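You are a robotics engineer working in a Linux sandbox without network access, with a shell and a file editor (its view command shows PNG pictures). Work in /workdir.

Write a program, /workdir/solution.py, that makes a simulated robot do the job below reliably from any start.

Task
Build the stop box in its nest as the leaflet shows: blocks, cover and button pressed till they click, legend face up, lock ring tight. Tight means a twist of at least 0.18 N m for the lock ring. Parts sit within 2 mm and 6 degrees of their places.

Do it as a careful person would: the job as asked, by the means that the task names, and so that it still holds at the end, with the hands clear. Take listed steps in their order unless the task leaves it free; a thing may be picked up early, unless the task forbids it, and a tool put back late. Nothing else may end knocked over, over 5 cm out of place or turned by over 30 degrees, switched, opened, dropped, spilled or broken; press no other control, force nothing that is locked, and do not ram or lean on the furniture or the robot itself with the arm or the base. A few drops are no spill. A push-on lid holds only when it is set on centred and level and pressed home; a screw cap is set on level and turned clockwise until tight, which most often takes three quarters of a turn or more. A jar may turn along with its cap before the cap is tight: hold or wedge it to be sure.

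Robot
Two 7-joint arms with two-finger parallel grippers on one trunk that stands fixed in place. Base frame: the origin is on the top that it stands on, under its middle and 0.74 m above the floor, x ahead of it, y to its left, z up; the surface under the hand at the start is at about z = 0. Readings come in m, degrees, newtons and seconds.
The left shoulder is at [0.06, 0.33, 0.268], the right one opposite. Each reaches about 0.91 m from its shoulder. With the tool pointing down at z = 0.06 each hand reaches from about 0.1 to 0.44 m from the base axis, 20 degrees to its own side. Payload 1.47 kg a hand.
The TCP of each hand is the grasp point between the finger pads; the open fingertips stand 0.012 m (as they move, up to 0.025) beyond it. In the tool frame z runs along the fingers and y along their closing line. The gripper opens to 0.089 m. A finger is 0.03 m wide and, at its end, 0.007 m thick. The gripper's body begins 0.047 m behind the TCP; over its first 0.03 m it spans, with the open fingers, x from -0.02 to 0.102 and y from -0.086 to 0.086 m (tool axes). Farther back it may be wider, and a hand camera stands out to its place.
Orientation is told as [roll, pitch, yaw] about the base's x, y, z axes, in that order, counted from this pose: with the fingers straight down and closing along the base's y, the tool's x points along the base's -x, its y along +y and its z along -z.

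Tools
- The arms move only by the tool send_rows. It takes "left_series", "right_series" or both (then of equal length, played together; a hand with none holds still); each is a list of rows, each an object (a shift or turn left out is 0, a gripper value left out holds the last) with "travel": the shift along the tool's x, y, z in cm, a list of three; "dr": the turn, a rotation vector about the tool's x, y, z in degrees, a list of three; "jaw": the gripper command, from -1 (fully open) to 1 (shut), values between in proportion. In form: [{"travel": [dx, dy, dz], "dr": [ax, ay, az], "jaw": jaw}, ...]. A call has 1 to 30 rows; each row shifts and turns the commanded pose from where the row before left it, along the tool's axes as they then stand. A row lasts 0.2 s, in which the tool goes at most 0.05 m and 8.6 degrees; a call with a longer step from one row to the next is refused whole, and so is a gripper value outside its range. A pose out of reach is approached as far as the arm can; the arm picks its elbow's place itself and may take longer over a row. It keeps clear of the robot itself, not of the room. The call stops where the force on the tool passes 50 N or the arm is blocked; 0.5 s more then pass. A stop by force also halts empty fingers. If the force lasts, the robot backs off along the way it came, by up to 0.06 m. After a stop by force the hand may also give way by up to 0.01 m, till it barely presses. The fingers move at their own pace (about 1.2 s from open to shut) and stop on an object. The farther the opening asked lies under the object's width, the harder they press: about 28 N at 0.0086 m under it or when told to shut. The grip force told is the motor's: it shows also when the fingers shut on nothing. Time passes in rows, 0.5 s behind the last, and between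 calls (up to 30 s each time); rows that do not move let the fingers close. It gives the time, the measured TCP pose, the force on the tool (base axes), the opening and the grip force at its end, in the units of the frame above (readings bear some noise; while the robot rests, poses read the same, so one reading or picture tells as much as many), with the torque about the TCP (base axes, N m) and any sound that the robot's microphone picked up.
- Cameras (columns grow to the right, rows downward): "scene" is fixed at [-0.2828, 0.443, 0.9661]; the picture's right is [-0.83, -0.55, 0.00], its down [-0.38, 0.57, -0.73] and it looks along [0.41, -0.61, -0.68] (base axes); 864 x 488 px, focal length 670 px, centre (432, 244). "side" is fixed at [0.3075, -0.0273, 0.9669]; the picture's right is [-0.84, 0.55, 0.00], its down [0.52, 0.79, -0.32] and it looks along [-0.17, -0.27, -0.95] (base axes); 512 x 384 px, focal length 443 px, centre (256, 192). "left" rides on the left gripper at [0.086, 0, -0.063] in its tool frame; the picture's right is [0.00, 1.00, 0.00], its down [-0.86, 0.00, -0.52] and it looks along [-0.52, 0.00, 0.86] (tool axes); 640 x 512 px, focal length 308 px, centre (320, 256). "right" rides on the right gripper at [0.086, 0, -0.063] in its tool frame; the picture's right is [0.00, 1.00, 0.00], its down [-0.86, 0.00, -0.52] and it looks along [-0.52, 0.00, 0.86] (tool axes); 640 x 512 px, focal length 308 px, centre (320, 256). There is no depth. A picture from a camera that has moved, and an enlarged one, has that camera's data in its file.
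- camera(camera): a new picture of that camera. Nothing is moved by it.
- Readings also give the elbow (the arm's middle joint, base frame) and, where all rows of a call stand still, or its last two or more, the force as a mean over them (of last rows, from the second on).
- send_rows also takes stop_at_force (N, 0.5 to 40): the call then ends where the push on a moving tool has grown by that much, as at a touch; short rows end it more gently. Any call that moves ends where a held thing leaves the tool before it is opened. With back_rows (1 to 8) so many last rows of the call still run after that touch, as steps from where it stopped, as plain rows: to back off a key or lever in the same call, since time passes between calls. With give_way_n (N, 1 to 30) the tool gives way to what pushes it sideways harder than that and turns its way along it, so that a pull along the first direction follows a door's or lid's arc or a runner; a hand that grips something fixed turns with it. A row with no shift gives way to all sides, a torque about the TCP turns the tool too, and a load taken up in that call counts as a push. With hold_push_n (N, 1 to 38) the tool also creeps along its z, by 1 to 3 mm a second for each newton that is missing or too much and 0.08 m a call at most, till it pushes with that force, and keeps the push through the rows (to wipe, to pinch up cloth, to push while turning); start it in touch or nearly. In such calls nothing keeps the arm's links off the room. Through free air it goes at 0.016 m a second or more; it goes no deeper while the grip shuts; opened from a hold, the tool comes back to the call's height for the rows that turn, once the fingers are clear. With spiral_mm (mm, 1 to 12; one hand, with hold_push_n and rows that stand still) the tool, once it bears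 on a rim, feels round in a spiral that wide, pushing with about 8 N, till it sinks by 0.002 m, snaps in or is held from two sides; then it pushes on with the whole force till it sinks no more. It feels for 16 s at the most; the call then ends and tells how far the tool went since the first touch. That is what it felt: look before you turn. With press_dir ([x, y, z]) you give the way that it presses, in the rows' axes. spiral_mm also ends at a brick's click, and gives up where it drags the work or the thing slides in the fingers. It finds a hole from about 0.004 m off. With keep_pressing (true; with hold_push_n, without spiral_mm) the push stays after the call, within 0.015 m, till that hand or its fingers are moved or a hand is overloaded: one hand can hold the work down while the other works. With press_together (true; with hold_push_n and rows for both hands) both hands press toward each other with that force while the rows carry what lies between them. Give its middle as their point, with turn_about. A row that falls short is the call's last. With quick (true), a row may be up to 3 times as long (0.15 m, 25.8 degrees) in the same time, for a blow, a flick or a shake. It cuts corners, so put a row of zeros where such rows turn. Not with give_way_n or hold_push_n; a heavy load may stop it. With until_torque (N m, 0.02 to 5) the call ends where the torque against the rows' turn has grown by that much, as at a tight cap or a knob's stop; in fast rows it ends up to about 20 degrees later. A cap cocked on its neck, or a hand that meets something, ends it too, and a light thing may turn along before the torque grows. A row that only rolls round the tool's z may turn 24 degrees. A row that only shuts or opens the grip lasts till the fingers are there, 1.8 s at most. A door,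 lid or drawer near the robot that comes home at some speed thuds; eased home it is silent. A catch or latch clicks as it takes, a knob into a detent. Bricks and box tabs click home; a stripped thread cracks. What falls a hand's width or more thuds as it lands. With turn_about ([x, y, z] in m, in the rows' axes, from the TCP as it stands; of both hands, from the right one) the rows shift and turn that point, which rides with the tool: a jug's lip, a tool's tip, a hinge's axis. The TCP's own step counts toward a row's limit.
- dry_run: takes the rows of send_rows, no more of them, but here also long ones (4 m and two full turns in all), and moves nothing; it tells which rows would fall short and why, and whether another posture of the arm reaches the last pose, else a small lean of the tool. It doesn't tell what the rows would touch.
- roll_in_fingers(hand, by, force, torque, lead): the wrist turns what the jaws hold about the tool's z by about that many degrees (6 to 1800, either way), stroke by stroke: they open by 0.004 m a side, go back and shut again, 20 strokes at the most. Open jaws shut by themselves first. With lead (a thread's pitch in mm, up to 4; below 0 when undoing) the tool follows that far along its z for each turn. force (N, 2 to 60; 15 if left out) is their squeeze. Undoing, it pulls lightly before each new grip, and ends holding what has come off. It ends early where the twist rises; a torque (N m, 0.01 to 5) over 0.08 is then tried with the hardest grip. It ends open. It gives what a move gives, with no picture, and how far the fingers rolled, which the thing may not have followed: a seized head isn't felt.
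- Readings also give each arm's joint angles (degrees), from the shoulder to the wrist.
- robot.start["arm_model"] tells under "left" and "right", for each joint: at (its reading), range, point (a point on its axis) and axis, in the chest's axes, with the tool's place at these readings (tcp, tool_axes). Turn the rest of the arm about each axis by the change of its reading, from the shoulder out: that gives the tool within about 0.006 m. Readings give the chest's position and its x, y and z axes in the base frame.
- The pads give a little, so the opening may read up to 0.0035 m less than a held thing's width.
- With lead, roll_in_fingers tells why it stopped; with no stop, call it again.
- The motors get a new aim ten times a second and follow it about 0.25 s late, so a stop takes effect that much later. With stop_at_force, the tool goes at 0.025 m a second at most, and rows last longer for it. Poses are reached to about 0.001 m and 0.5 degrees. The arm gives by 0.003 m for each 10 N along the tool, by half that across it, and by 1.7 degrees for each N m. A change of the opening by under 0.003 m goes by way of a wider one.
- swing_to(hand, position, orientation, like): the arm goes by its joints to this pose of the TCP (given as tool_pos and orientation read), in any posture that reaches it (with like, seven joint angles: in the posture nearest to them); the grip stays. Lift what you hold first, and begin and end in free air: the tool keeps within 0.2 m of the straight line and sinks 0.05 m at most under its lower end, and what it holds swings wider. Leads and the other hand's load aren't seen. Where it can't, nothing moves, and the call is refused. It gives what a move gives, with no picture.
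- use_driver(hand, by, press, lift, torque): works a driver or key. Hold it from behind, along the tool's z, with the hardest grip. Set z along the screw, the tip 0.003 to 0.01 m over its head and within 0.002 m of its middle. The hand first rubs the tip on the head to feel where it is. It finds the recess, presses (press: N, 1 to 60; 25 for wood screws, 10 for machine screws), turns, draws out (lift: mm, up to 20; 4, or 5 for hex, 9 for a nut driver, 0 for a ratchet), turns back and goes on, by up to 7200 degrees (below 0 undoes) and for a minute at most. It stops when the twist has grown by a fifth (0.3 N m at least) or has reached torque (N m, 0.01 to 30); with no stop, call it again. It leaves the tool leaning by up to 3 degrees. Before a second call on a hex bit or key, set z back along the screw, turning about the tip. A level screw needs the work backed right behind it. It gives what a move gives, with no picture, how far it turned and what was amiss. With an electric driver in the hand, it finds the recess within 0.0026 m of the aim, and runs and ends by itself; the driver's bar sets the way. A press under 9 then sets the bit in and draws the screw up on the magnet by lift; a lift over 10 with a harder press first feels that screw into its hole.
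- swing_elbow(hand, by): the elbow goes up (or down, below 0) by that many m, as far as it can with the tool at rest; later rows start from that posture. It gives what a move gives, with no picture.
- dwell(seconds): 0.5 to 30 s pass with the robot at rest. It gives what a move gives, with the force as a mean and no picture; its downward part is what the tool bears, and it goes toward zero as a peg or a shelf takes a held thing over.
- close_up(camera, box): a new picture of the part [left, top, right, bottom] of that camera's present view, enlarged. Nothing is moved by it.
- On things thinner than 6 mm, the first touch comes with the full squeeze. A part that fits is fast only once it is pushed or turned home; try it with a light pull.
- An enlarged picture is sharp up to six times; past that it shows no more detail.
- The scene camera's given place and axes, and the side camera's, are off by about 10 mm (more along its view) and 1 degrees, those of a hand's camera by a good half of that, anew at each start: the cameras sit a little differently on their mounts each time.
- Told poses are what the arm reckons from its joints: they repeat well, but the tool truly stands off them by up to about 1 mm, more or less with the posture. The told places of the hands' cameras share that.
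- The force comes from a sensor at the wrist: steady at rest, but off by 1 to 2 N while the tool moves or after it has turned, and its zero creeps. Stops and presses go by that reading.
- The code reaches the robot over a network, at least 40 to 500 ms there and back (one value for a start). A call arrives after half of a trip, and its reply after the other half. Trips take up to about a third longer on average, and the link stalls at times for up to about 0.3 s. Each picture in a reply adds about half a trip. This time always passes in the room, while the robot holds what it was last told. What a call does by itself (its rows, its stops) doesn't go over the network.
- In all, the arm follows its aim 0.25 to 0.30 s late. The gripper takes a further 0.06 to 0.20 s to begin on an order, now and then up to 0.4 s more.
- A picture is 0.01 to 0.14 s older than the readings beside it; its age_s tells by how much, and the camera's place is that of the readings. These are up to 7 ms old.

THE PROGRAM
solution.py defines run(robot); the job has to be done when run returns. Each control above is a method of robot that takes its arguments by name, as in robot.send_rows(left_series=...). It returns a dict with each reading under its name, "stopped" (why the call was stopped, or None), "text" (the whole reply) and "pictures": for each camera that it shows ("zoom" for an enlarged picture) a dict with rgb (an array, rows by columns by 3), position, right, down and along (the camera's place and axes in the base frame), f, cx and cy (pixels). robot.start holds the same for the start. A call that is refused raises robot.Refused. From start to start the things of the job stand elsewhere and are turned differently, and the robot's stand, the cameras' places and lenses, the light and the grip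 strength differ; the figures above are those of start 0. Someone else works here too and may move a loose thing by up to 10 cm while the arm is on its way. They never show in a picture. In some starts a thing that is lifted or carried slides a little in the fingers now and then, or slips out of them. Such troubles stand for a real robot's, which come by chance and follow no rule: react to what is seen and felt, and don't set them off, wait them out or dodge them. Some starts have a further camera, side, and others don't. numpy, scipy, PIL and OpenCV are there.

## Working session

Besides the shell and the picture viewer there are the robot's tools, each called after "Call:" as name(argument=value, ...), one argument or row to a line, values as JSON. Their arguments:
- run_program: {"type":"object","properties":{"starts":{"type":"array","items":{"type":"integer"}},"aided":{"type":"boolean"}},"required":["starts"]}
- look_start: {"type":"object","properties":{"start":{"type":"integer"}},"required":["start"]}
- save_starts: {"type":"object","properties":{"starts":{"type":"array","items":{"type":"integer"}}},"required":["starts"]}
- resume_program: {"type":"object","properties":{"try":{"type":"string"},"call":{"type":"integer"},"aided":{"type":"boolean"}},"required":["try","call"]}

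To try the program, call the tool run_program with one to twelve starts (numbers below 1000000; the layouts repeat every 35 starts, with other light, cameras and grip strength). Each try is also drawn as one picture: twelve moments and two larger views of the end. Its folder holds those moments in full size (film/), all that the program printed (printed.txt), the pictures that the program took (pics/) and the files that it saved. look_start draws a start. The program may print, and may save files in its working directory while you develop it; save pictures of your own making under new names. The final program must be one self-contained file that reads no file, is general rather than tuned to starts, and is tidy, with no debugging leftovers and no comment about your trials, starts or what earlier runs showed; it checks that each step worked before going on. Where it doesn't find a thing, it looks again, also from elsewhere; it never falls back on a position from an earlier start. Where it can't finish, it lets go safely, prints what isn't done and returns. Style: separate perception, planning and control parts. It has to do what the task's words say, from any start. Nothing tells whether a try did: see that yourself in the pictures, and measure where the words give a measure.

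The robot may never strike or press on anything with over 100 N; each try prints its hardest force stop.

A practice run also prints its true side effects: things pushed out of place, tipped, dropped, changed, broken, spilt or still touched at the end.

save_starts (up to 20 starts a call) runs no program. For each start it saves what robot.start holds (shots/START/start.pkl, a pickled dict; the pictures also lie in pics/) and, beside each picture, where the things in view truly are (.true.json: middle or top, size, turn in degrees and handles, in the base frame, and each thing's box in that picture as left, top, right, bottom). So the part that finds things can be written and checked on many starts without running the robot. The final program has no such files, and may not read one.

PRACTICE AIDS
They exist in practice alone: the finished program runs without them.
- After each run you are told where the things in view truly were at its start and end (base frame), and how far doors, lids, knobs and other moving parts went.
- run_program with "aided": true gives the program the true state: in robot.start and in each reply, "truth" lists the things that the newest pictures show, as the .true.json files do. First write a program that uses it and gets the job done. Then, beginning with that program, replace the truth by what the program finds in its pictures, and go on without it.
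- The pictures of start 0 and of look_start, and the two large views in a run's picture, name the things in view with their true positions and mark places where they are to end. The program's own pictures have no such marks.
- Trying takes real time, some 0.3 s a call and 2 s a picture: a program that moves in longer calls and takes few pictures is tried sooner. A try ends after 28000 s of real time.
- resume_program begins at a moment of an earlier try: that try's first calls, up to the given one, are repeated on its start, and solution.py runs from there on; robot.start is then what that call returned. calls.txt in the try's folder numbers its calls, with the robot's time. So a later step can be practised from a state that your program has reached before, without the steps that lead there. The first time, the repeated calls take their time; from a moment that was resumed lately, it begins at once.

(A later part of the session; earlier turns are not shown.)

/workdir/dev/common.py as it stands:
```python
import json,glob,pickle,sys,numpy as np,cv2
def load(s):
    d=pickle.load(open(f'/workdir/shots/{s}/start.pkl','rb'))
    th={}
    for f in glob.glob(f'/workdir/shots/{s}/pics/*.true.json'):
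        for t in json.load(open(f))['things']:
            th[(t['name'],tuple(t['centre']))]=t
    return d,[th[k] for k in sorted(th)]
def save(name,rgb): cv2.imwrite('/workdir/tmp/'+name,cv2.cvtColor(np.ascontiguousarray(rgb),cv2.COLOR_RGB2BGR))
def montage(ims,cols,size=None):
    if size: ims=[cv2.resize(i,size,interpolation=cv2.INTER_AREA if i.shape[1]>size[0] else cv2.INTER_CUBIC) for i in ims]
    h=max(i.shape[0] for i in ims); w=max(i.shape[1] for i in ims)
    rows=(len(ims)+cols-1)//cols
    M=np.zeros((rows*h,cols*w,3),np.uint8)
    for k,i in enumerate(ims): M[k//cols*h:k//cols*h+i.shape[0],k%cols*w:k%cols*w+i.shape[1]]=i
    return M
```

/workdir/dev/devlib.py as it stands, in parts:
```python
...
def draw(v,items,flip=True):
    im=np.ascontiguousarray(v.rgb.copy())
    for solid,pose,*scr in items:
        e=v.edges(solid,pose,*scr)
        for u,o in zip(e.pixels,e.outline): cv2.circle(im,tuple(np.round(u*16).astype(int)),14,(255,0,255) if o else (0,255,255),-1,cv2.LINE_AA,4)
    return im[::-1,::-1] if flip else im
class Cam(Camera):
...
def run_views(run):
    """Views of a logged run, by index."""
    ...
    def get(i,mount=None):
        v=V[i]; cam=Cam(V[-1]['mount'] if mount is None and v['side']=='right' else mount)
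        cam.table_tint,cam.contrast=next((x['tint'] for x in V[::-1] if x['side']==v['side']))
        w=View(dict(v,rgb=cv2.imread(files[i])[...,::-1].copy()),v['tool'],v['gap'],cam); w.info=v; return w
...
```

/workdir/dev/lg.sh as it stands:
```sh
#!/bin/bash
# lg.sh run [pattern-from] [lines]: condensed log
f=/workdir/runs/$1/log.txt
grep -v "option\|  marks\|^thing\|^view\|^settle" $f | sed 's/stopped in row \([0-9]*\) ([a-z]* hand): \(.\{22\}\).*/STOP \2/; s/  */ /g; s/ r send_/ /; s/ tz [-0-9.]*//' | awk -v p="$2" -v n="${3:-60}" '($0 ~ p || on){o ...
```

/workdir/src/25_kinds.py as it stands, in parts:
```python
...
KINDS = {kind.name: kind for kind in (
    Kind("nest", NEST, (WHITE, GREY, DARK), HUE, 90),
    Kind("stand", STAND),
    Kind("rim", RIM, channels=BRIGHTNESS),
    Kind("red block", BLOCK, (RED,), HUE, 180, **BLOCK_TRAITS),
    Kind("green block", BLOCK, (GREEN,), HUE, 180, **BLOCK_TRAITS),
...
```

```bash
cd /workdir; dev/lg.sh 033_start38 "^STEP ring" 130
```

```text
STEP ring
GRASP ring right [315.23 -2.94 0. 0. ] lean 0 tool [315.23 -2.94 26.44 45. ] tilt 0 32.8 47.8 True cost -16
 450.9  1 [ 282.4 -115.7 149.9 60.1] F [-0.1 0.1 -0.5] gap 70.7 0.1 J [-26 1 156 -17]
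 452.4  1 [ 282.4 -115.7 149.8 60.1] F [ 0. 0.1 -0.1] gap 47.6 0.1 J [-26 1 156 -17]
 453.8 r swing 0 [315.8 -2.8 150. 45.1] F [ 0.5 0. -0.2] gap 47.6 0.0 J [ -4 3 135 7]
 455.2  3 [315.2 -2.8 81.6 45. ] F [0.7 0.3 0. ] gap 47.6 0.1 J [ 4 3 139 7]
fit ring [ 0.18 -0.51 -0. 0. -0. 0. ] 0.99
 456.7  1 [314.2 -2.8 81.5 45. ] F [ 0.3 0.5 -0.5] gap 47.6 0.1 J [ 4 3 140 7]
 459.8  11 [314.7 -2.4 26.5 45.1] F [-0.1 -0.4 0. ] gap 47.6 0.1 J [ 12 3 140 8]
 461.2  1 [314.6 -2.5 26.5 45.1] F [-0.2 -0.2 0.3] gap 32.6 26.1 J [ 12 3 141 8]
 462.7  4 [314.5 -2.7 81. 45. ] F [ 0.2 -0.5 0. ] gap 32.6 25.4 J [ 4 4 140 7]
 464.0  3 [314.4 -3. 150.2 45.1] F [ 0.2 0.2 -0.2] gap 32.6 25.5 J [ -4 4 136 7]
 465.3 r swing 0 [ 282.6 -115.8 149.8 45. ] F [ 0.2 -0.2 0. ] gap 32.6 25.3 J [-26 0 155 -1]
 466.3  1 [ 282.5 -116.2 139.7 45. ] F [ 0.4 -0.3 0.3] gap 32.6 25.5 J [-25 0 156 -1]
 467.6  3 [ 282.5 -116. 124.4 45. ] F [-0.7 -0.4 0. ] gap 32.6 26.1 J [-23 0 158 -1]
fit ring [-0.08 -0.19 -0.7 -0.07 0.26 -0.01] 0.92
fit cover [ 0.12 -0.08 0. -0. -0. -0.01] 0.98
 468.7  1 [ 282.5 -115.9 124.5 45. ] F [-0.7 -0.3 0.1] gap 32.6 26.0 J [-23 0 158 -1]
 472.1  15 [ 283.2 -115.4 102.2 45.1] F [ 0.3 0.4 -0.1] gap 32.6 25.5 J [-19 0 159 -1] STOP the force on the tool 
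insert [0 0] short by 2.4
 473.2 r dwell 0 [ 283.1 -115.8 102.4 45.1] F [ 1.4 2.3 -0.3] gap 32.6 25.4 J [-19 0 159 -2]
 474.1  1 [ 282.4 -116.1 104.5 45. ] F [-1.3 0.3 -2.1] gap 32.6 25.6 J [-19 0 159 -2]
 475.0  1 [ 283.1 -116.5 105.4 44.6] F [ 0.3 2.2 -1.5] gap 32.6 25.3 J [-19 0 158 -1]
 476.4  5 [ 283.5 -115.9 102.8 44.6] F [0.3 1.8 0.2] gap 32.6 25.8 J [-19 0 158 -1] STOP the force on the tool 
insert [-0.75 0. ] short by 3.0
 477.6 r dwell 0 [ 282.5 -116.2 103. 44.5] F [ 1.5 1.4 -0.1] gap 32.6 25.8 J [-19 1 159 -1]
 478.4  1 [ 281.5 -117.6 104.3 44.5] F [-0.1 0.6 -2.5] gap 32.6 26.0 J [-19 0 159 -1]
 479.3  1 [ 284.1 -114.5 105.1 45.2] F [-1.4 -1. -2.5] gap 32.6 25.6 J [-19 0 158 -2]
 480.6  5 [ 283.8 -114.3 102.5 45.3] F [-0.4 -0.3 0.5] gap 32.6 26.0 J [-18 1 159 -2] STOP the force on the tool 
insert [0.75 0. ] short by 2.7
 481.8 r dwell 0 [ 283.8 -114.3 102.5 45.3] F [-0.4 -0.2 0.5] gap 32.6 25.8 J [-18 1 159 -2]
 482.6  1 [ 284. -114.4 104.9 45.3] F [ 0.5 0.1 -1.9] gap 32.6 25.5 J [-19 1 158 -2]
 483.5  1 [ 284. -115.9 105.3 44.8] F [-0.2 2.6 -0.8] gap 32.6 25.5 J [-19 0 159 -2]
 484.9  5 [ 283.4 -116.3 102.8 44.8] F [-0.1 0.7 0.7] gap 32.6 25.3 J [-19 0 159 -2] STOP the force on the tool 
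insert [-0.37 0.65] short by 3.0
 486.1 r dwell 0 [ 283.4 -116.2 102.8 44.8] F [-0.1 0.6 0.5] gap 32.6 24.8 J [-19 0 159 -2]
 486.9  1 [ 283.6 -116.8 105.2 44.8] F [-0.8 0.6 -2.5] gap 32.6 25.7 J [-19 0 159 -2]
 487.8  1 [ 282.6 -116.6 105.5 44.8] F [ 0.3 -0.2 -2. ] gap 32.6 25.3 J [-20 0 159 -2]
 489.4  6 [ 282.8 -115.6 102.6 44.8] F [ 0.1 0.7 -0.2] gap 32.6 25.7 J [-19 1 159 -2] STOP the force on the tool 
insert [-0.38 -0.65] short by 2.8
 490.5 r dwell 0 [ 282.6 -116.3 102.8 44.8] F [0. 1.8 0.5] gap 32.6 25.8 J [-19 0 159 -2]
 491.4  1 [ 282.5 -116.6 105.4 44.8] F [ 0.1 0.2 -1.6] gap 32.6 25.4 J [-20 1 159 -2]
 492.2  1 [ 283.3 -116.5 105.8 44.8] F [-0.9 0.8 -2. ] gap 32.6 25.5 J [-19 1 158 -2]
 493.5  5 [ 283.5 -116.3 102.7 44.8] F [-0.6 2.4 0. ] gap 32.6 25.6 J [-19 1 159 -2] STOP the force on the tool 
insert [0.38 0.65] short by 2.9
 494.6 r dwell 0 [ 283.5 -116. 102.6 44.8] F [-0.3 1.5 -0.4] gap 32.6 25.9 J [-19 1 158 -2]
 495.5  1 [ 283.6 -116.8 104.4 44.8] F [-1.6 1.2 -2.3] gap 32.6 25.9 J [-19 0 158 -2]
 496.4  1 [ 282.8 -115.6 105.2 44.8] F [-0.3 0.2 -1.6] gap 32.6 25.4 J [-19 1 158 -1]
 498.0  5 [ 283.4 -115.3 102.3 44.8] F [ 0. 0.9 -0.3] gap 32.6 25.3 J [-19 1 159 -1] STOP the force on the tool 
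insert [ 0.38 -0.65] short by 2.5
 499.1 r dwell 0 [ 283.4 -115.2 102.2 44.8] F [-0.2 0.2 -0.5] gap 32.6 25.3 J [-18 1 158 -1]
 499.9  1 [ 283. -115.3 105. 44.8] F [-0.3 0. -2.5] gap 32.6 25.3 J [-19 1 158 -1]
 501.0  2 [ 282.7 -116. 123.5 45.3] F [ 0.1 -0.1 -2. ] gap 32.6 24.9 J [-22 0 157 -2]
 501.9  1 [ 282.7 -116. 123.9 45.3] F [ 0.2 -0.1 -2.1] gap 32.6 25.8 J [-22 1 157 -2]
fit ring [-0.06 -0. 1.87 0.09 0.47 0.01] 0.9
fit cover [ 0.41 1.7 -0. 0. -0. 0.36] 0.34
 503.0  1 [ 282.5 -115.8 124.4 45.3] F [ 0.1 -0.4 -2.3] gap 32.6 25.7 J [-22 1 157 -2]
 505.5  14 [ 283. -115.7 111.9 45.3] F [-0.1 1.6 -2.1] gap 32.6 25.6 J [-20 1 158 -2] STOP the force on the tool 
insert [0 0] short by 10.2
 506.6 r dwell 0 [ 283.1 -115.6 111.9 45.3] F [ 0. 1.4 -2.1] gap 32.6 25.4 J [-20 1 158 -2]
 507.4  1 [ 282.7 -116.2 115.1 45.3] F [ 0. 0.3 -1.8] gap 32.6 26.0 J [-21 1 158 -2]
 508.3  1 [ 282.6 -117. 114.5 44.8] F [ 0.1 0.4 -2.2] gap 32.6 25.5 J [-21 1 158 -1]
 509.6  9 [ 282.4 -116.7 112.7 44.8] F [-0.2 -0.3 -1.7] gap 32.6 25.5 J [-21 1 158 -1] STOP the force on the tool 
insert [-1.4 0. ] short by 11.0
 510.7 r dwell 0 [ 282.5 -116.6 112.8 44.8] F [-0.1 -0.4 -1.7] gap 32.6 25.7 J [-21 1 158 -1]
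 511.6  1 [ 282.1 -117.2 115.7 44.8] F [ 0.1 -0.3 -1.5] gap 32.6 25.4 J [-21 1 158 -1]
 512.4  1 [ 284.5 -114.9 115.2 44.8] F [-0.1 -0.5 -1.9] gap 32.6 25.2 J [-20 2 157 -1]
 513.9  10 [ 283.9 -114.8 112.2 44.8] F [-0.1 0.5 -1.4] gap 32.6 24.8 J [-20 2 157 -1] STOP the force on the tool 
insert [1.4 0. ] short by 10.5
 515.0 r dwell 0 [ 284. -114.7 112.2 44.8] F [ 0. 0.5 -1.7] gap 32.6 25.4 J [-20 2 157 -1]
 515.9  1 [ 283.9 -114.8 115. 44.8] F [ 0.1 0.5 -2.1] gap 32.6 25.0 J [-20 2 157 -1]
 516.9  1 [ 284.2 -117.3 115.2 44.8] F [ 0. 0.7 -1.7] gap 32.6 25.7 J [-21 1 158 -2]
 518.2  9 [ 283.5 -117.2 112.6 44.8] F [ 0. -0.4 -1.4] gap 32.6 25.0 J [-20 1 158 -2] STOP the force on the tool 
insert [-0.7 1.21] short by 10.9
 519.3 r dwell 0 [ 283.6 -117.1 112.6 44.8] F [-0.1 -0.6 -1.5] gap 32.6 25.0 J [-20 1 158 -2]
 520.2  1 [ 283.4 -117.4 115.3 44.8] F [-0.1 -0.5 -1.5] gap 32.6 25.9 J [-21 1 158 -2]
 521.1  1 [ 281.5 -115.7 116. 45.3] F [-0.2 -0.3 -1.5] gap 32.6 26.2 J [-21 2 158 -2]
 522.5  9 [ 282.4 -114.8 112.4 45.3] F [ 0.1 -0.3 -1.7] gap 32.6 25.2 J [-20 2 158 -2] STOP the force on the tool 
insert [-0.7 -1.21] short by 10.7
 523.7 r dwell 0 [ 282.6 -114.7 112.6 45.3] F [ 0.1 -0.3 -1.7] gap 32.6 25.6 J [-20 2 158 -2]
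 524.5  1 [ 282.1 -115. 114.9 45.3] F [ 0.2 0.1 -2.4] gap 32.6 25.6 J [-21 2 158 -2]
 525.4  1 [ 283.9 -116.6 115.4 44.8] F [ 0.2 0.1 -2.2] gap 32.6 25.2 J [-21 1 158 -2]
 526.6  9 [ 284. -116.3 112.9 44.8] F [ 0.1 -0.2 -1.9] gap 32.6 25.5 J [-20 1 158 -2] STOP the force on the tool 
insert [0.7 1.21] short by 11.2
 527.8 r dwell 0 [ 284.1 -116.1 113.1 44.8] F [ 0.1 -0.2 -1.8] gap 32.6 26.0 J [-20 1 158 -2]
 528.7  1 [ 284.2 -116.1 115.6 44.8] F [-0.1 -0.1 -2.2] gap 32.6 25.8 J [-20 1 158 -2]
 529.5  1 [ 283.5 -114.7 116.1 44.8] F [-0.1 -0.5 -2.2] gap 32.6 25.7 J [-20 2 157 -1]
 531.0  10 [ 283.5 -114.7 112.3 44.8] F [-0.2 0. -2. ] gap 32.6 25.7 J [-20 2 158 -1] STOP the force on the tool 
insert [ 0.7 -1.21] short by 10.6
 532.1 r dwell 0 [ 283.7 -114.6 112.5 44.8] F [-0.2 0.3 -1.8] gap 32.6 25.2 J [-20 2 157 -1]
 532.9  1 [ 283.5 -114.7 115.2 44.8] F [-0.5 0.3 -1.7] gap 32.6 25.3 J [-20 2 157 -1]
 533.8  1 [ 282.4 -114.1 125.5 44.7] F [-0.1 0.2 -1.7] gap 32.6 25.8 J [-22 2 157 -2]
 534.6  1 [ 282.8 -115.7 125.8 44.7] F [-0.2 0.3 -2.2] gap 32.6 25.8 J [-22 1 157 -2]
fit ring [ 0.07 -0. -0.13 0.02 -0.58 0.01] 0.91
fit cover [-0.41 -0.51 0. -0. 0. 0.03] 0.34
 535.8  1 [ 282.7 -115.9 125. 44.7] F [ 0.1 0. -1.7] gap 32.6 26.1 J [-23 2 158 -2]
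 538.3  15 [ 282.6 -115.7 112.8 44.7] F [-0.6 0.3 -1.9] gap 32.6 25.9 J [-21 2 158 -2] STOP the force on the tool 
insert [0 0] short by 11.3
 539.5 r dwell 0 [ 282.7 -115.6 113. 44.7] F [-0.6 0.4 -1.8] gap 32.6 25.7 J [-21 2 158 -2]
 540.3  1 [ 282.5 -115.7 115.5 44.7] F [-0.5 0.8 -1.8] gap 32.6 26.1 J [-21 2 158 -2]
 541.1  1 [ 282. -116.8 115.6 45.2] F [-0.4 0.5 -2.4] gap 32.6 25.2 J [-22 2 158 -2]
 542.6  10 [ 282.2 -116.9 112.5 45.2] F [ 0.2 0.1 -1.5] gap 32.6 24.9 J [-21 2 159 -2] STOP the force on the tool 
insert [-1. 0.] short by 11.0
 543.7 r dwell 0 [ 282.3 -116.7 112.7 45.2] F [ 0. -0.1 -1.4] gap 32.6 25.1 J [-21 2 158 -2]
 544.5  1 [ 282.2 -116.7 115.4 45.2] F [ 0.2 -0.1 -1.2] gap 32.6 25.3 J [-21 2 158 -2]
 545.4  1 [ 283.9 -115.2 115.7 45.2] F [ 0.2 0. -1.6] gap 32.6 25.3 J [-21 2 158 -2]
 546.8  9 [ 283.8 -114.8 112.8 45.2] F [-0.1 -0.2 -2.4] gap 32.6 25.2 J [-20 2 158 -2] STOP the force on the tool 
insert [1. 0.] short by 11.3
 547.9 r dwell 0 [ 284. -114.6 113. 45.2] F [-0.2 -0.5 -2.1] gap 32.6 25.7 J [-20 2 158 -2]
 548.8  1 [ 283.9 -114.5 115.5 45.2] F [-0.5 -0.3 -1.8] gap 32.6 25.9 J [-21 2 158 -2]
 549.6  1 [ 283.3 -116.7 115.6 44.7] F [-0.2 0. -2. ] gap 32.6 25.3 J [-21 2 158 -2]
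 551.1  10 [ 283.1 -117. 112.5 44.7] F [ 0.1 -0.7 -2. ] gap 32.6 25.4 J [-20 2 158 -2] STOP the force on the tool 
insert [-0.5 0.87] short by 11.0
 552.2 r dwell 0 [ 283.2 -116.9 112.7 44.7] F [ 0.3 -0.4 -2.1] gap 32.6 25.4 J [-20 2 158 -2]
 553.1  1 [ 283.2 -116.9 115.2 44.7] F [ 0.1 -0.1 -1.9] gap 32.6 25.8 J [-21 2 158 -2]
 554.0  1 [ 282.6 -115.7 115.6 45.3] F [-0.3 -0.4 -2.3] gap 32.6 26.2 J [-21 2 158 -2]
 555.4  9 [ 282.9 -115.5 112.6 45.2] F [ 0.4 0.1 -1.7] gap 32.6 25.6 J [-21 2 158 -2] STOP the force on the tool 
insert [-0.5 -0.87] short by 11.1
 556.5 r dwell 0 [ 283. -115.4 112.8 45.2] F [ 0.4 0. -1.7] gap 32.6 25.4 J [-21 2 158 -2]
 557.4  1 [ 282.4 -115.6 115.1 45.2] F [ 0.4 0. -1.5] gap 32.6 24.9 J [-21 2 158 -2]
 558.3  1 [ 283.6 -116.2 115.5 45.2] F [ 0.2 -0.2 -1.4] gap 32.6 25.4 J [-21 2 158 -2]
 559.8  10 [ 283.3 -116.1 112.4 45.2] F [-0.1 0.4 -2.4] gap 32.6 25.3 J [-21 2 158 -2] STOP the force on the tool 
insert [0.5 0.87] short by 10.9
 560.9 r dwell 0 [ 283.4 -115.9 112.6 45.2] F [ 0.2 0. -2.3] gap 32.6 25.3 J [-21 2 158 -2]
 561.8  1 [ 283.2 -116. 115.4 45.2] F [ 0.1 -0.3 -2.5] gap 32.6 25.7 J [-21 2 158 -2]
 562.6  1 [ 283.4 -115.3 115.6 44.7] F [ 0.1 0.1 -2.1] gap 32.6 25.9 J [-21 2 158 -1]
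 564.0  9 [ 282.8 -114.7 112.5 44.7] F [-0.3 0.2 -2. ] gap 32.6 25.7 J [-21 2 158 -1] STOP the force on the tool 
insert [ 0.5 -0.87] short by 11.0
 565.1 r dwell 0 [ 282.9 -114.6 112.6 44.7] F [-0.3 0.2 -2.1] gap 32.6 25.6 J [-21 2 158 -1]
 566.0  1 [ 282.9 -114.8 115.1 44.7] F [-0.3 0.1 -2.1] gap 32.6 25.2 J [-21 2 158 -1]
```

View /workdir/runs/033_start38/film.png

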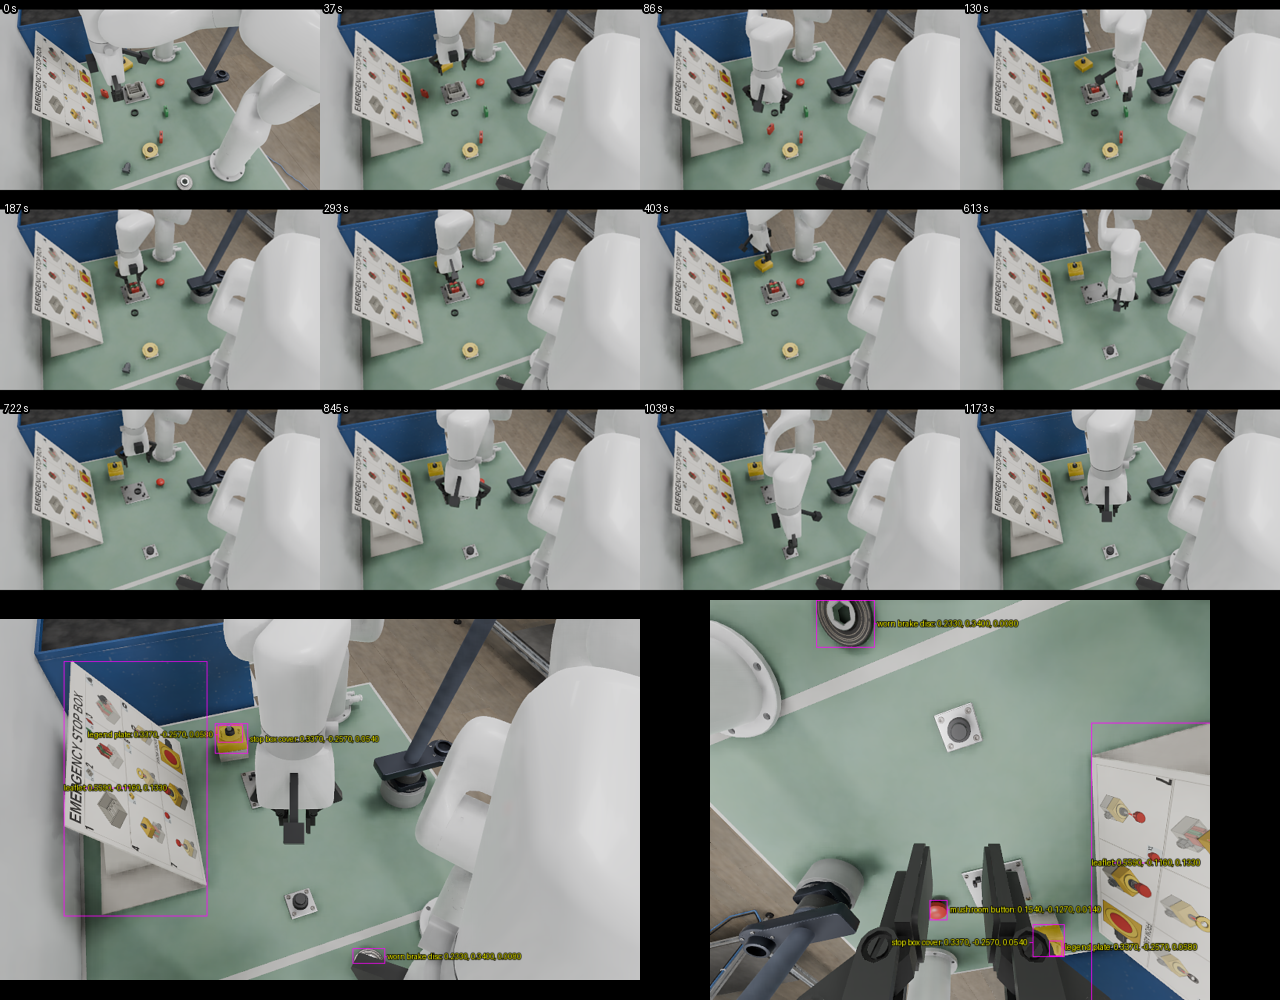

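```bash
cd /workdir; dev/lg.sh 033_start49 "^STEP gland" 400 | grep -v "dwell" | cut -c1-120 | awk 'NR>22 && NR<125'
```

```text
 406.7 r swing 0 [280.7 21.2 149.7 -29.6] F [-0.1 -0.2 -0.1] gap 38.4 0.1 J [ -4 3 136 87]
 408.4  3 [279.6 20.4 81.9 -29.5] F [ 0. -0.3 0. ] gap 38.4 0.0 J [ 4 4 140 88]
fit gland [ 0.2 -0.24 -0. -0. -0. -0.81] 0.94
 410.6  1 [279.3 21.3 82.4 -30.3] F [ 0. -0.4 -0.4] gap 38.4 0.0 J [ 4 4 140 89]
 413.7  12 [279.1 20.7 27.7 -30.3] F [0.2 0. 0.2] gap 38.4 0.1 J [ 12 4 141 90]
 415.2  1 [279.5 21.2 27.5 -30.3] F [-0.1 0.3 0.4] gap 22.7 19.4 J [ 12 4 141 90]
 416.9  4 [279.4 20.4 82.7 -30.3] F [-0.5 0.2 -0.1] gap 22.7 20.1 J [ 3 4 140 89]
 418.3  3 [279.1 20.1 150.2 -30.3] F [-0.1 0.5 0.1] gap 22.7 19.6 J [ -5 5 136 88]
 422.6 r swing 0 [ 233.6 -219.7 150.2 89.9] F [ 0.2 0.4 -0.3] gap 22.7 23.5 J [-56 -6 172 -52]
 423.9  2 [ 233.1 -219.2 101.2 89.9] F [0.1 0.3 0.3] gap 22.7 23.5 J [-50 -7 178 -52]
 425.3  3 [ 232.9 -219.5 86.1 89.9] F [ 0.2 0.3 -0.1] gap 22.7 23.7 J [-46 -7 179 -52]
fit gland [-0.01 0.59 -0.94 0.3 0.07 0.03] 0.56
fit gland [-0. 0.61 -0.88 0.3 0.27 0.02] 0.55
fit gland [ 1.56 0.03 -1.92 0.2 5.17 0. ] 0.48
fit rim [-0.38 0.27 0. -0. -0. -0.17] 0.92
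 426.7  1 [ 232.2 -218.7 86.1 89.9] F [-0.1 0.2 -0.3] gap 22.7 23.7 J [-46 -7 179 -52]
 430.3  24 [ 232.3 -219.1 62.4 89.9] F [ 0.2 -0.4 0.7] gap 22.7 24.0 J [-40 -8 181 -52] STOP the force on the tool 
insert [0 0] short by 21.3
 432.6  1 [ 232. -219. 65.3 89.9] F [ 0. 0. -0.3] gap 22.7 23.2 J [-41 -8 180 -52]
 433.6  1 [ 231.5 -219.8 64.9 89.9] F [-0.1 -0.1 -0.3] gap 22.7 24.1 J [-41 -7 181 -52]
 435.0  14 [ 232.2 -219.3 62.3 89.9] F [-0.6 0.2 0.4] gap 22.7 24.0 J [-40 -7 181 -52] STOP the force on the tool 
insert [-0.75 0. ] short by 21.2
 437.2  1 [ 231.8 -219.7 65.4 89.9] F [-0.6 -0.4 0. ] gap 22.7 23.3 J [-41 -7 181 -52]
 438.1  1 [ 232.2 -217.9 65.7 89.9] F [-0.2 0. -0.6] gap 22.7 23.8 J [-41 -7 180 -52]
 439.6  14 [ 231.7 -218.8 62.3 89.9] F [ 0.2 -0.3 1.2] gap 22.7 23.8 J [-40 -8 181 -52] STOP the force on the tool 
insert [0.75 0. ] short by 21.2
 441.8  1 [ 231.6 -218.6 65.2 89.9] F [ 0.1 -0.3 0.1] gap 22.7 23.3 J [-41 -7 181 -52]
 442.7  1 [ 232.5 -219.3 65.2 89.9] F [-0.1 -0.4 0.3] gap 22.7 23.4 J [-41 -8 180 -52]
 444.2  14 [ 232.8 -219. 62. 89.9] F [0.3 0.5 0.7] gap 22.7 23.1 J [-40 -8 181 -52] STOP the force on the tool 
insert [-0.37 0.65] short by 20.9
 446.5  1 [ 232.6 -219.5 65.4 89.9] F [ 0.3 0.4 -0.3] gap 22.7 23.9 J [-41 -8 181 -52]
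 447.5  1 [ 232. -220.1 65.3 89.9] F [ 0.2 0.2 -0.3] gap 22.7 23.6 J [-41 -8 181 -52]
 448.9  13 [ 232. -219.1 62. 89.9] F [-0.1 0. 0.1] gap 22.7 23.6 J [-40 -8 181 -52] STOP the force on the tool 
insert [-0.38 -0.65] short by 20.9
 451.2  1 [ 231.3 -219.8 65.1 89.9] F [-0.3 0. 0. ] gap 22.7 23.3 J [-42 -8 181 -52]
 452.1  1 [ 232.1 -218.6 65.1 89.9] F [ 0. -0.1 -0.4] gap 22.7 23.9 J [-40 -7 180 -52]
 453.5  13 [ 232.9 -218.5 62. 89.9] F [-0.2 -0.2 1.1] gap 22.7 24.0 J [-39 -7 180 -52] STOP the force on the tool 
insert [0.38 0.65] short by 20.9
 455.7  1 [ 232.2 -219.4 65.2 89.9] F [-0.2 -0.4 -0.2] gap 22.7 23.4 J [-40 -7 180 -52]
 456.7  1 [ 230.5 -219.6 64.9 89.9] F [-0.1 0. -0.1] gap 22.7 23.3 J [-42 -7 181 -51]
 458.1  13 [ 231.5 -219.1 62. 89.9] F [0.3 0.1 0.2] gap 22.7 23.7 J [-41 -12 181 -48] STOP the force on the tool 
insert [ 0.38 -0.65] short by 20.9
 460.4  1 [ 231.2 -219.3 65. 89.9] F [ 0. 0. -0.2] gap 22.7 24.1 J [-42 -12 181 -48]
 461.6  2 [ 230.6 -218.6 85.5 90. ] F [ 0. -0.2 -0.4] gap 22.7 23.2 J [-47 -12 179 -49]
 462.6  1 [ 231.5 -219.4 85.1 89.9] F [-0.2 0.2 0. ] gap 22.7 23.4 J [-47 -12 179 -49]
fit gland [-0.01 0.23 -0.15 0.16 0.05 -0.11] 0.53
fit gland [-0.01 0.23 0.01 0.13 0.43 -0.08] 0.52
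fit gland [0.12 0.22 0.72 0.09 3.42 0.03] 0.47
fit rim [ 0.11 0.47 0. -0. 0. 0.05] 1.0
 463.9  1 [ 231.4 -219.4 85.1 89.9] F [-0.1 0. 0.1] gap 22.7 23.2 J [-47 -12 179 -49]
 467.6  24 [ 232.2 -218.7 61.9 89.9] F [ 0.1 -0.2 0.6] gap 22.7 23.2 J [-40 -13 180 -49] STOP the force on the tool 
insert [0 0] short by 21.0
 469.8  1 [ 232.1 -219. 64.8 89.9] F [0.1 0.1 0. ] gap 22.7 23.8 J [-41 -13 180 -49]
 470.8  1 [ 231.2 -219.6 64.7 90. ] F [ 0.4 -0.2 0. ] gap 22.7 23.0 J [-42 -14 181 -48]
 472.2  13 [ 231.5 -219.4 62. 89.9] F [0.2 0.3 0.4] gap 22.7 22.9 J [-42 -19 181 -44] STOP the force on the tool 
insert [-1.4 0. ] short by 21.1
 474.4  1 [ 231.6 -219.4 65.3 90. ] F [-0.1 0.2 -0.6] gap 22.7 23.6 J [-43 -19 181 -44]
 475.4  1 [ 232.1 -218.2 64.8 90. ] F [-0.1 0. -0.1] gap 22.7 23.8 J [-42 -19 180 -44]
 476.8  14 [ 232.1 -218.5 62.2 89.6] F [-0.2 -0.4 0.1] gap 22.7 23.5 J [-41 -19 181 -44] STOP the force on the tool 
insert [1.4 0. ] short by 21.3
 479.1  1 [ 232.5 -218.6 65.6 89.6] F [-0.2 0.1 -0.6] gap 22.7 23.8 J [-42 -19 180 -44]
 480.1  1 [ 233.7 -218.3 65.5 89.6] F [-0.1 0.1 -0.4] gap 22.7 23.7 J [-42 -19 180 -44]
 481.9  14 [ 233.6 -219. 59. 89.6] F [ 0. -0.5 0.1] gap 22.7 23.7 J [-40 -19 181 -44] STOP the force on the tool 
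insert [-0.7 1.21] short by 18.1
 484.0  1 [ 233.4 -218.5 63. 89.6] F [0. 0. 0.1] gap 22.7 23.6 J [-41 -19 180 -44]
 485.0  1 [ 230.1 -219.1 62.5 90.1] F [0.5 0.1 0.3] gap 22.7 23.4 J [-41 -19 181 -45]
 486.2  12 [ 230.4 -218.6 61.9 90.1] F [-0.1 0.3 -0.4] gap 22.7 23.4 J [-41 -19 180 -45] STOP the force on the tool 
insert [-0.7 -1.21] short by 21.0
 488.4  1 [ 230.3 -218.6 65.5 90.1] F [ 0.2 0. -0.5] gap 22.7 23.8 J [-42 -19 180 -45]
 489.4  1 [ 233.2 -218.4 65.3 89.6] F [-0.3 0. -0.1] gap 22.7 23.6 J [-42 -19 180 -44]
 490.9  13 [ 233.6 -218.7 61.7 89.6] F [ 0.1 -0.1 -0.3] gap 22.7 23.4 J [-41 -19 181 -44] STOP the force on the tool 
insert [0.7 1.21] short by 20.8
 493.1  1 [ 233.4 -218. 65.5 89.7] F [ 0. -0.1 -0.2] gap 22.7 23.7 J [-42 -19 180 -44]
 494.0  1 [ 230.2 -217.3 65.1 90.1] F [ 0.1 0.3 -0.3] gap 22.7 23.1 J [-42 -19 180 -44]
 495.4  13 [ 230.7 -217.1 61.8 90.1] F [-0.1 0.3 0.4] gap 22.7 23.7 J [-41 -19 180 -44] STOP the force on the tool 
insert [ 0.7 -1.21] short by 20.9
 497.7  1 [ 230.6 -217.2 64.8 90.1] F [ 0. 0.1 -0.2] gap 22.7 23.3 J [-42 -19 180 -44]
 498.9  2 [ 229.8 -218. 85.5 89.7] F [-0.1 0.3 -0.3] gap 22.7 23.3 J [-48 -17 179 -44]
 499.9  1 [ 232. -218.4 85.3 89.6] F [-0.3 -0.4 -0.2] gap 22.7 23.5 J [-47 -18 179 -44]
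fit gland [-0. 0.15 0.04 0.11 -0.01 -0.15] 0.48
fit gland [-0.02 0.15 0.09 0.12 0.43 -0.15] 0.49
fit gland [ 0.04 0.14 0.88 0.06 3.85 -0.01] 0.49
fit rim [-0.51 0.2 0. -0. -0. 0.09] 0.92
 501.2  1 [ 230.3 -218.8 85.1 89.7] F [ 0.1 -0.4 -0.4] gap 22.7 23.3 J [-48 -17 179 -44]
 504.7  23 [ 230.8 -218.9 61.6 89.7] F [0.1 0.2 0.9] gap 22.7 23.5 J [-42 -18 181 -44] STOP the force on the tool 
insert [0 0] short by 20.7
 506.9  1 [ 230.7 -218.9 64.7 89.7] F [-0.1 0.1 -0.4] gap 22.7 23.3 J [-43 -18 181 -44]
 507.9  1 [ 231.7 -219.3 64.6 89.7] F [-0.3 0.1 -0.3] gap 22.7 23.8 J [-42 -18 180 -44]
 509.3  13 [ 231.7 -219.2 61.5 89.7] F [0.4 0.1 0.1] gap 22.7 23.4 J [-41 -18 181 -44] STOP the force on the tool 
insert [-1. 0.] short by 20.6
 511.5  1 [ 231.8 -219.2 64.5 89.7] F [ 0.2 -0.2 -0.3] gap 22.7 23.3 J [-42 -18 180 -44]
 512.5  1 [ 231.5 -217.7 64.5 89.6] F [0.3 0. 0. ] gap 22.7 22.8 J [-42 -19 181 -44]
 513.7  13 [ 231.6 -218. 63.3 89.6] F [ 0. -0.6 0.1] gap 22.7 23.3 J [-42 -19 181 -44] STOP the force on the tool 
insert [1. 0.] short by 22.4
 516.0  1 [ 231.3 -217.7 66.5 89.6] F [-0.1 -0.1 -0.5] gap 22.7 23.4 J [-43 -19 180 -44]
 517.0  1 [ 232.1 -218.3 66.5 90.2] F [-0.2 0.1 0. ] gap 22.7 23.8 J [-42 -18 180 -44]
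 518.5  14 [ 232.4 -218.5 62.7 90.1] F [ 0.1 -0.6 0.1] gap 22.7 23.9 J [-41 -18 180 -44] STOP the force on the tool 
insert [-0.5 0.87] short by 21.8
 520.7  1 [ 231.8 -218.1 66.1 90.1] F [ 0. -0.1 -0.3] gap 22.7 22.8 J [-42 -18 180 -44]
 521.7  1 [ 229.9 -218.6 66.1 89.6] F [ 0.2 0.2 -0.1] gap 22.7 23.3 J [-43 -19 181 -44]
 523.2  14 [ 230.2 -218.5 61.4 89.7] F [-0.5 -0.2 0.5] gap 22.7 23.5 J [-42 -20 181 -44] STOP the force on the tool 
insert [-0.5 -0.87] short by 20.5
```

```bash
cd /workdir; for r in runs/033_*; do echo "== $r"; grep "^STEP\|^insert\|^MISHAP" $r/log.txt | sed 's/insert \[.*\] short by//; s/STEP /\n/; s/MISHAP/!/' | tr '\n' ' ' | sed 's/  */ /g' | cut -c1-900; echo; done
```

```text
== runs/033_start36
 red block 0.5 green block 0.7 red block 0.7 gland 19.4 18.1 14.9 16.2 17.3 15.0 14.9 16.8 17.5 17.9 18.6 16.0 17.5 19.7 20.4 17.9 19.9 17.4 16.4 18.5 18.8 19.6 19.9 17.9 20.5 18.4 20.4 ! the gland did not go in 0.8 cover ! the cover slipped out of the fingers 1.1 legend 3.2 ring 0.2 button 3.1 

== runs/033_start38
 red block 0.6 green block 1.1 red block 0.6 gland 21.2 17.5 20.4 18.7 20.8 20.5 20.0 18.6 21.4 20.1 17.6 20.5 15.0 19.3 18.5 18.8 17.9 18.4 17.6 17.5 17.7 17.1 16.9 15.5 15.8 17.4 16.0 ! the gland did not go in 17.4 21.4 0.6 cover 0.6 legend 2.8 ring 2.4 3.0 2.7 3.0 2.8 2.9 2.5 10.2 11.0 10.5 10.9 10.7 11.2 10.6 11.3 11.0 11.3 11.0 11.1 10.9 11.0 10.9 10.8 10.8 10.9 10.8 11.0 ! the ring did not go in -3.7 ! the ring is not seen on its seat ! the hand did not get over the box ! the ring slipped out of the fingers ! the hand did not get over the box ! the ring slipped out of the fingers ! the hand did not get over the box ! the ring slipped out of the fingers ! the hand did not get over the box ! the ring slipped out of the fingers ! the ring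 slipped out of the fingers ! the hand did not get over the box ! the ring slipped out of the fingers ! the hand did not get over the box ! the ring 

== runs/033_start40
 red block 0.2 green block 0.6 red block 0.9 gland 1.4 cover 0.6 legend 3.2 ring 0.3 button 9.5 2.9 

== runs/033_start46
 red block 0.9 green block 0.2 red block 6.0 6.1 6.1 0.4 gland 0.6 cover 3.3 legend 3.9 ring ! the fingers did not get hold of the ring ! the hand did not get over the box ! the ring slipped out of the fingers 0.3 button 3.0 

== runs/033_start49
 red block ! the red block slipped out of the fingers 1.2 green block 7.2 1.3 red block 6.4 1.1 gland 21.3 21.2 21.2 20.9 20.9 20.9 20.9 21.0 21.1 21.3 18.1 21.0 20.8 20.9 20.7 20.6 22.4 21.8 20.5 22.2 20.9 20.0 20.5 15.7 17.3 20.0 22.2 ! the gland did not go in 21.3 14.9 17.8 17.1 15.4 17.5 19.9 23.3 21.1 23.9 20.5 15.9 17.9 21.1 32.3 23.1 23.6 23.4 22.2 23.0 23.8 22.7 22.6 23.7 23.5 24.0 26.9 ! the gland did not go in ! the fingers did not get hold of the gland ! the fingers did not get hold of the gland ! the fingers did not get hold of the gland ! the fingers did not get hold of the gland ! the fingers did not get hold of the gland ! the fingers did not get hold of the gland ! the fingers did not get hold of the gland ! the fingers did not get hold of the gland ! the fingers did not get hold of the gland ! the fingers did not get hold of the gland 

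== runs/033_start50
 red block 0.8 green block 0.7 red block 0.6 gland 1.1 cover 0.9 legend 4.2 ring 0.1 button 10.0 2.8 

== runs/033_start51
 red block 6.1 8.7 0.8 green block 0.8 red block 0.5 gland 21.0 21.3 19.3 21.5 21.5 21.3 21.2 21.5 21.7 15.7 19.5 21.7 20.4 21.5 20.2 21.5 19.6 21.8 21.8 20.9 19.9 21.6 0.7 cover 1.8 legend 14.2 14.3 14.2 14.3 14.1 14.3 13.9 14.0 14.1 13.8 14.1 13.9 14.1 14.0 13.8 14.2 13.9 14.0 14.0 14.1 13.8 13.8 13.6 14.3 14.0 14.0 13.0 ! the legend did not go in 14.0 14.0 14.4 14.3 14.0 14.0 13.6 14.3 14.2 13.6 14.4 14.0 14.0 12.4 14.1 14.2 13.3 14.1 14.1 14.0 12.5 14.0 13.4 14.1 13.7 14.0 0.3 ring 1.8 1.5 1.8 1.9 1.6 1.7 1.9 0.7 ! the ring is not seen on its seat button 12.1 12.2 10.7 12.1 11.0 12.0 10.4 12.0 11.9 11.2 12.2 10.8 12.1 2.8 

== runs/033_start54
 red block ! the red block slipped out of the fingers ! the fingers did not get hold of the red block 0.3 green block 1.0 red block 0.6 gland 0.5 cover 4.3 4.5 5.6 5.7 4.5 5.7 5.4 4.6 5.2 7.7 7.5 1.0 legend 12.7 12.6 3.9 ring 0.1 button 12.3 3.6 

== runs/033_start58
 red block 0.6 green block 0.8 red block 0.5 gland 1.2 cover ! the cover slipped out of the fingers 4.4 0.5 legend 3.5 ring 0.4 button 2.8 

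== runs/033_start62
 red block 0.9 green block 1.1 red block ! the fingers did not get hold of the red block 6.7 0.9 gland 0.9 cover 2.2 legend 4.1 ring 0.7 button 2.6 

== runs/033_start66
 red block 0.5 green block 0.6 red block 5.7 0.0 gland 19.4 19.1 18.7 18.3 18.5 16.2 18.1 ! the gland does not sit in the fingers as it should 20.0 21.6 0.6 cover 0.7 legend 3.4 ring ! the ring slipped out of the fingers 0.2 button 9.2 3.1 

== runs/033_start68
 red block 0.3 green block 0.8 red block 1.0 gland 1.0 cover 4.1 1.3 legend 3.9 ring 0.6 button 9.9 3.3 
```

```bash
cd /workdir; for s in 36 38 49 51 66 40 46 50 54 58 62 68; do echo "== $s"; sed -n '/^STEP gland/,/^STEP cover/p' runs/033_start$s/log.txt | grep -v "^    " | grep -v "^settle\|^thing" | awk '/^insert/{exit} {print}' | tail -8 | cut -c1-150 | grep -v "^STEP"; done
```

```text
== 36
GRASP gland right [ 401.73 -207.07   -0.    141.31] lean 0 tool [ 384.94 -193.63   27.39  141.31] tilt 0 23.1 38.1 True cost 6
view 21
fit gland [ 0.56 -0.45  0.   -0.   -0.    0.09] 0.83
view 22
fit gland [-0.    0.05 -1.5  -0.03 -0.04 -0.  ] 0.42
fit gland [ 0.    0.03 -2.01 -0.04 -0.22  0.03] 0.46
fit gland [ 5.82 -0.18 -7.94 -0.01  3.74 -0.04] 0.37
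fit rim [0. 0. 0. 0. 0. 0.] 0.0
== 38
GRASP gland right [ 410.99  234.93    0.   -121.27] lean 0 tool [399.83 216.55  27.4   58.73] tilt 0 23.1 38.1 True cost -15
view 24
fit gland [ 0.16  0.55  0.    0.   -0.    0.08] 0.91
view 25
fit gland [ 0.    0.07 -1.    0.12 -0.07  0.04] 0.47
fit gland [ 0.01  0.1  -1.11  0.15 -0.45  0.04] 0.46
fit gland [ 0.26  0.14 -1.42  0.16 -1.07  0.02] 0.48
fit rim [ 0.27 -0.54  0.   -0.    0.    0.  ] 0.7
== 49
GRASP gland right [298.94  10.11   0.   150.3 ] lean 0 tool [280.26  20.76  27.4  -29.7 ] tilt 0 23.1 38.1 True cost -15
view 31
fit gland [ 0.2  -0.24 -0.   -0.   -0.   -0.81] 0.94
view 32
fit gland [-0.01  0.59 -0.94  0.3   0.07  0.03] 0.56
fit gland [-0.    0.61 -0.88  0.3   0.27  0.02] 0.55
fit gland [ 1.56  0.03 -1.92  0.2   5.17  0.  ] 0.48
fit rim [-0.38  0.27  0.   -0.   -0.   -0.17] 0.92
== 51
view 19
fit gland [0.11 0.09 0.   0.   0.   1.17] 0.94
GRASP gland right [372.8  -60.11   0.   -29.83] lean 0 tool [391.45 -70.81  27.4  150.17] tilt 0 23.1 38.1 True cost -12
view 20
fit gland [ 0.04  0.2   0.   -0.   -0.   -0.12] 0.93
view 21
fit gland [ 0.18 -0.18 -0.08 -0.04 -0.31  0.09] 0.93
fit rim [-0.07  0.71  0.   -0.   -0.   -0.38] 1.0
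== 66
GRASP gland right [182.8  -10.81   0.   120.  ] lean 0 tool [172.05   7.8   27.4  -60.  ] tilt 0 23.1 38.1 True cost -14
view 20
fit gland [ 0.09  0.46 -0.    0.    0.   -0.82] 0.88
view 21
fit gland [-0.11 -0.14 -0.02  0.05  0.21  0.06] 0.91
fit rim [-0.23 -0.46  0.   -0.    0.    0.02] 0.76
== 40
GRASP gland right [376.37 -22.62   0.   -49.75] lean 0 tool [390.26 -39.02  27.4  130.25] tilt 0 23.1 38.1 True cost -14
view 21
fit gland [ 0.6   0.03 -0.   -0.   -0.   -0.66] 0.91
view 22
fit gland [-0.15 -0.2  -0.54  0.03  0.3  -0.06] 0.81
fit gland [-0.48 -0.17  0.02  0.03  0.72 -0.03] 0.82
fit gland [ 0.03 -0.19  0.16  0.    7.58 -0.01] 0.74
fit rim [ 0.07 -0.09  0.   -0.   -0.   -0.  ] 0.92
== 46
GRASP gland right [ 285.39 -106.08    0.   -114.  ] lean 0 tool [ 276.64 -125.72   27.4    66.  ] tilt 0 23.1 38.1 True cost -15
view 21
fit gland [ 0.14  0.22 -0.    0.   -0.   -0.45] 0.83
view 22
fit gland [-0.11 -0.03 -0.09  0.04  0.18  0.01] 0.86
fit rim [-0.42 -0.62  0.   -0.   -0.   -0.14] 0.79
== 50
GRASP gland right [329.5   21.29   0.    59.9 ] lean 0 tool [340.28  39.89  27.4   59.9 ] tilt 0 23.1 38.1 True cost -11
view 20
fit gland [-0.22 -0.06  0.   -0.    0.   -0.24] 0.95
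view 21
fit gland [ 0.02 -0.05 -0.38  0.06 -0.25 -0.01] 0.83
fit gland [ 0.04 -0.05 -0.36  0.05 -0.66  0.01] 0.83
fit gland [ 5.25 -0.04 -6.26  0.04 16.18  0.01] 0.64
fit rim [0. 0. 0. 0. 0. 0.] 0.0
== 54
GRASP gland right [ 352.68 -231.46    0.    -30.  ] lean 0 tool [ 371.3  -242.21   27.4   150.  ] tilt 0 23.1 38.1 True cost -12
view 29
fit gland [-0.04  0.37  0.    0.    0.    2.  ] 0.91
view 30
fit gland [ 0.05 -0.1  -0.29 -0.01  0.16 -0.15] 0.81
fit gland [ 0.12 -0.1  -0.32 -0.02  0.27 -0.15] 0.81
fit gland [ 0.21 -0.09 -0.4  -0.03  0.31 -0.18] 0.81
fit rim [-0.09  0.36  0.   -0.    0.    0.09] 0.79
== 58
GRASP gland right [448.11 -60.87   0.   -66.  ] lean 0 tool [456.85 -80.51  27.4  114.  ] tilt 0 23.1 38.1 True cost -14
view 20
fit gland [ 0.51 -0.23  0.    0.    0.    0.35] 0.93
view 21
fit gland [-0.16 -0.14 -0.63 -0.01  0.36  0.09] 0.82
fit gland [-0.38 -0.09 -0.26 -0.02  0.66  0.03] 0.81
fit gland [-0.63 -0.06 -0.03 -0.04  0.58  0.02] 0.81
fit rim [ 0.03  0.12  0.   -0.   -0.    0.39] 1.0
== 62
GRASP gland right [ 342.33 -132.42    0.     -3.  ] lean 0 tool [ 363.8  -133.54   27.4   177.  ] tilt 0 23.1 38.1 True cost -10
view 24
fit gland [ 0.07 -0.3   0.    0.    0.   -0.6 ] 0.93
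view 25
fit gland [ 0.01 -0.14 -0.51 -0.04  0.05 -0.02] 0.89
fit rim [-0.1  -0.73  0.    0.    0.   -0.06] 0.79
== 68
GRASP gland right [ 228.38 -510.15    0.     -9.96] lean 0 tool [ 249.56 -513.87   27.4    -9.96] tilt 0 23.1 38.1 True cost -11
view 25
fit gland [-0.15 -0.23 -0.    0.    0.    2.13] 0.97
view 26
fit gland [-0.   -0.03 -0.54  0.01 -0.01  0.01] 0.8
fit gland [ 0.   -0.03 -0.54  0.03 -0.02  0.  ] 0.8
fit gland [ 0.01 -0.03 -0.55  0.02 -0.03  0.  ] 0.8
fit rim [0. 0. 0. 0. 0. 0.] 0.0
```

```bash
cd /workdir/dev; cat > mv.py <<'E'
from devlib import *
# mv.py run:i run:j ... : show views from several runs
ims=[]
for a in sys.argv[1:]:
    run,i=a.split(':'); r,s=run.split('/'); V,get=run_views(f'{r}_start{s}'); v=get(int(i))
    im=draw(v,[(KINDS[n].solid,T) for n,T in v.info.get('items',[])]).copy(); cv2.putText(im,a,(5,20),0,.7,(255,255,255),2); ims.append(im)
save('o.png',montage(ims,3 if len(ims)!=4 else 2,(560,448) if len(ims)>2 else None))
E
python3 mv.py 033/36:22 033/38:25 033/49:32 033/51:21 033/66:21 033/62:25
```

```text
(no output)
```

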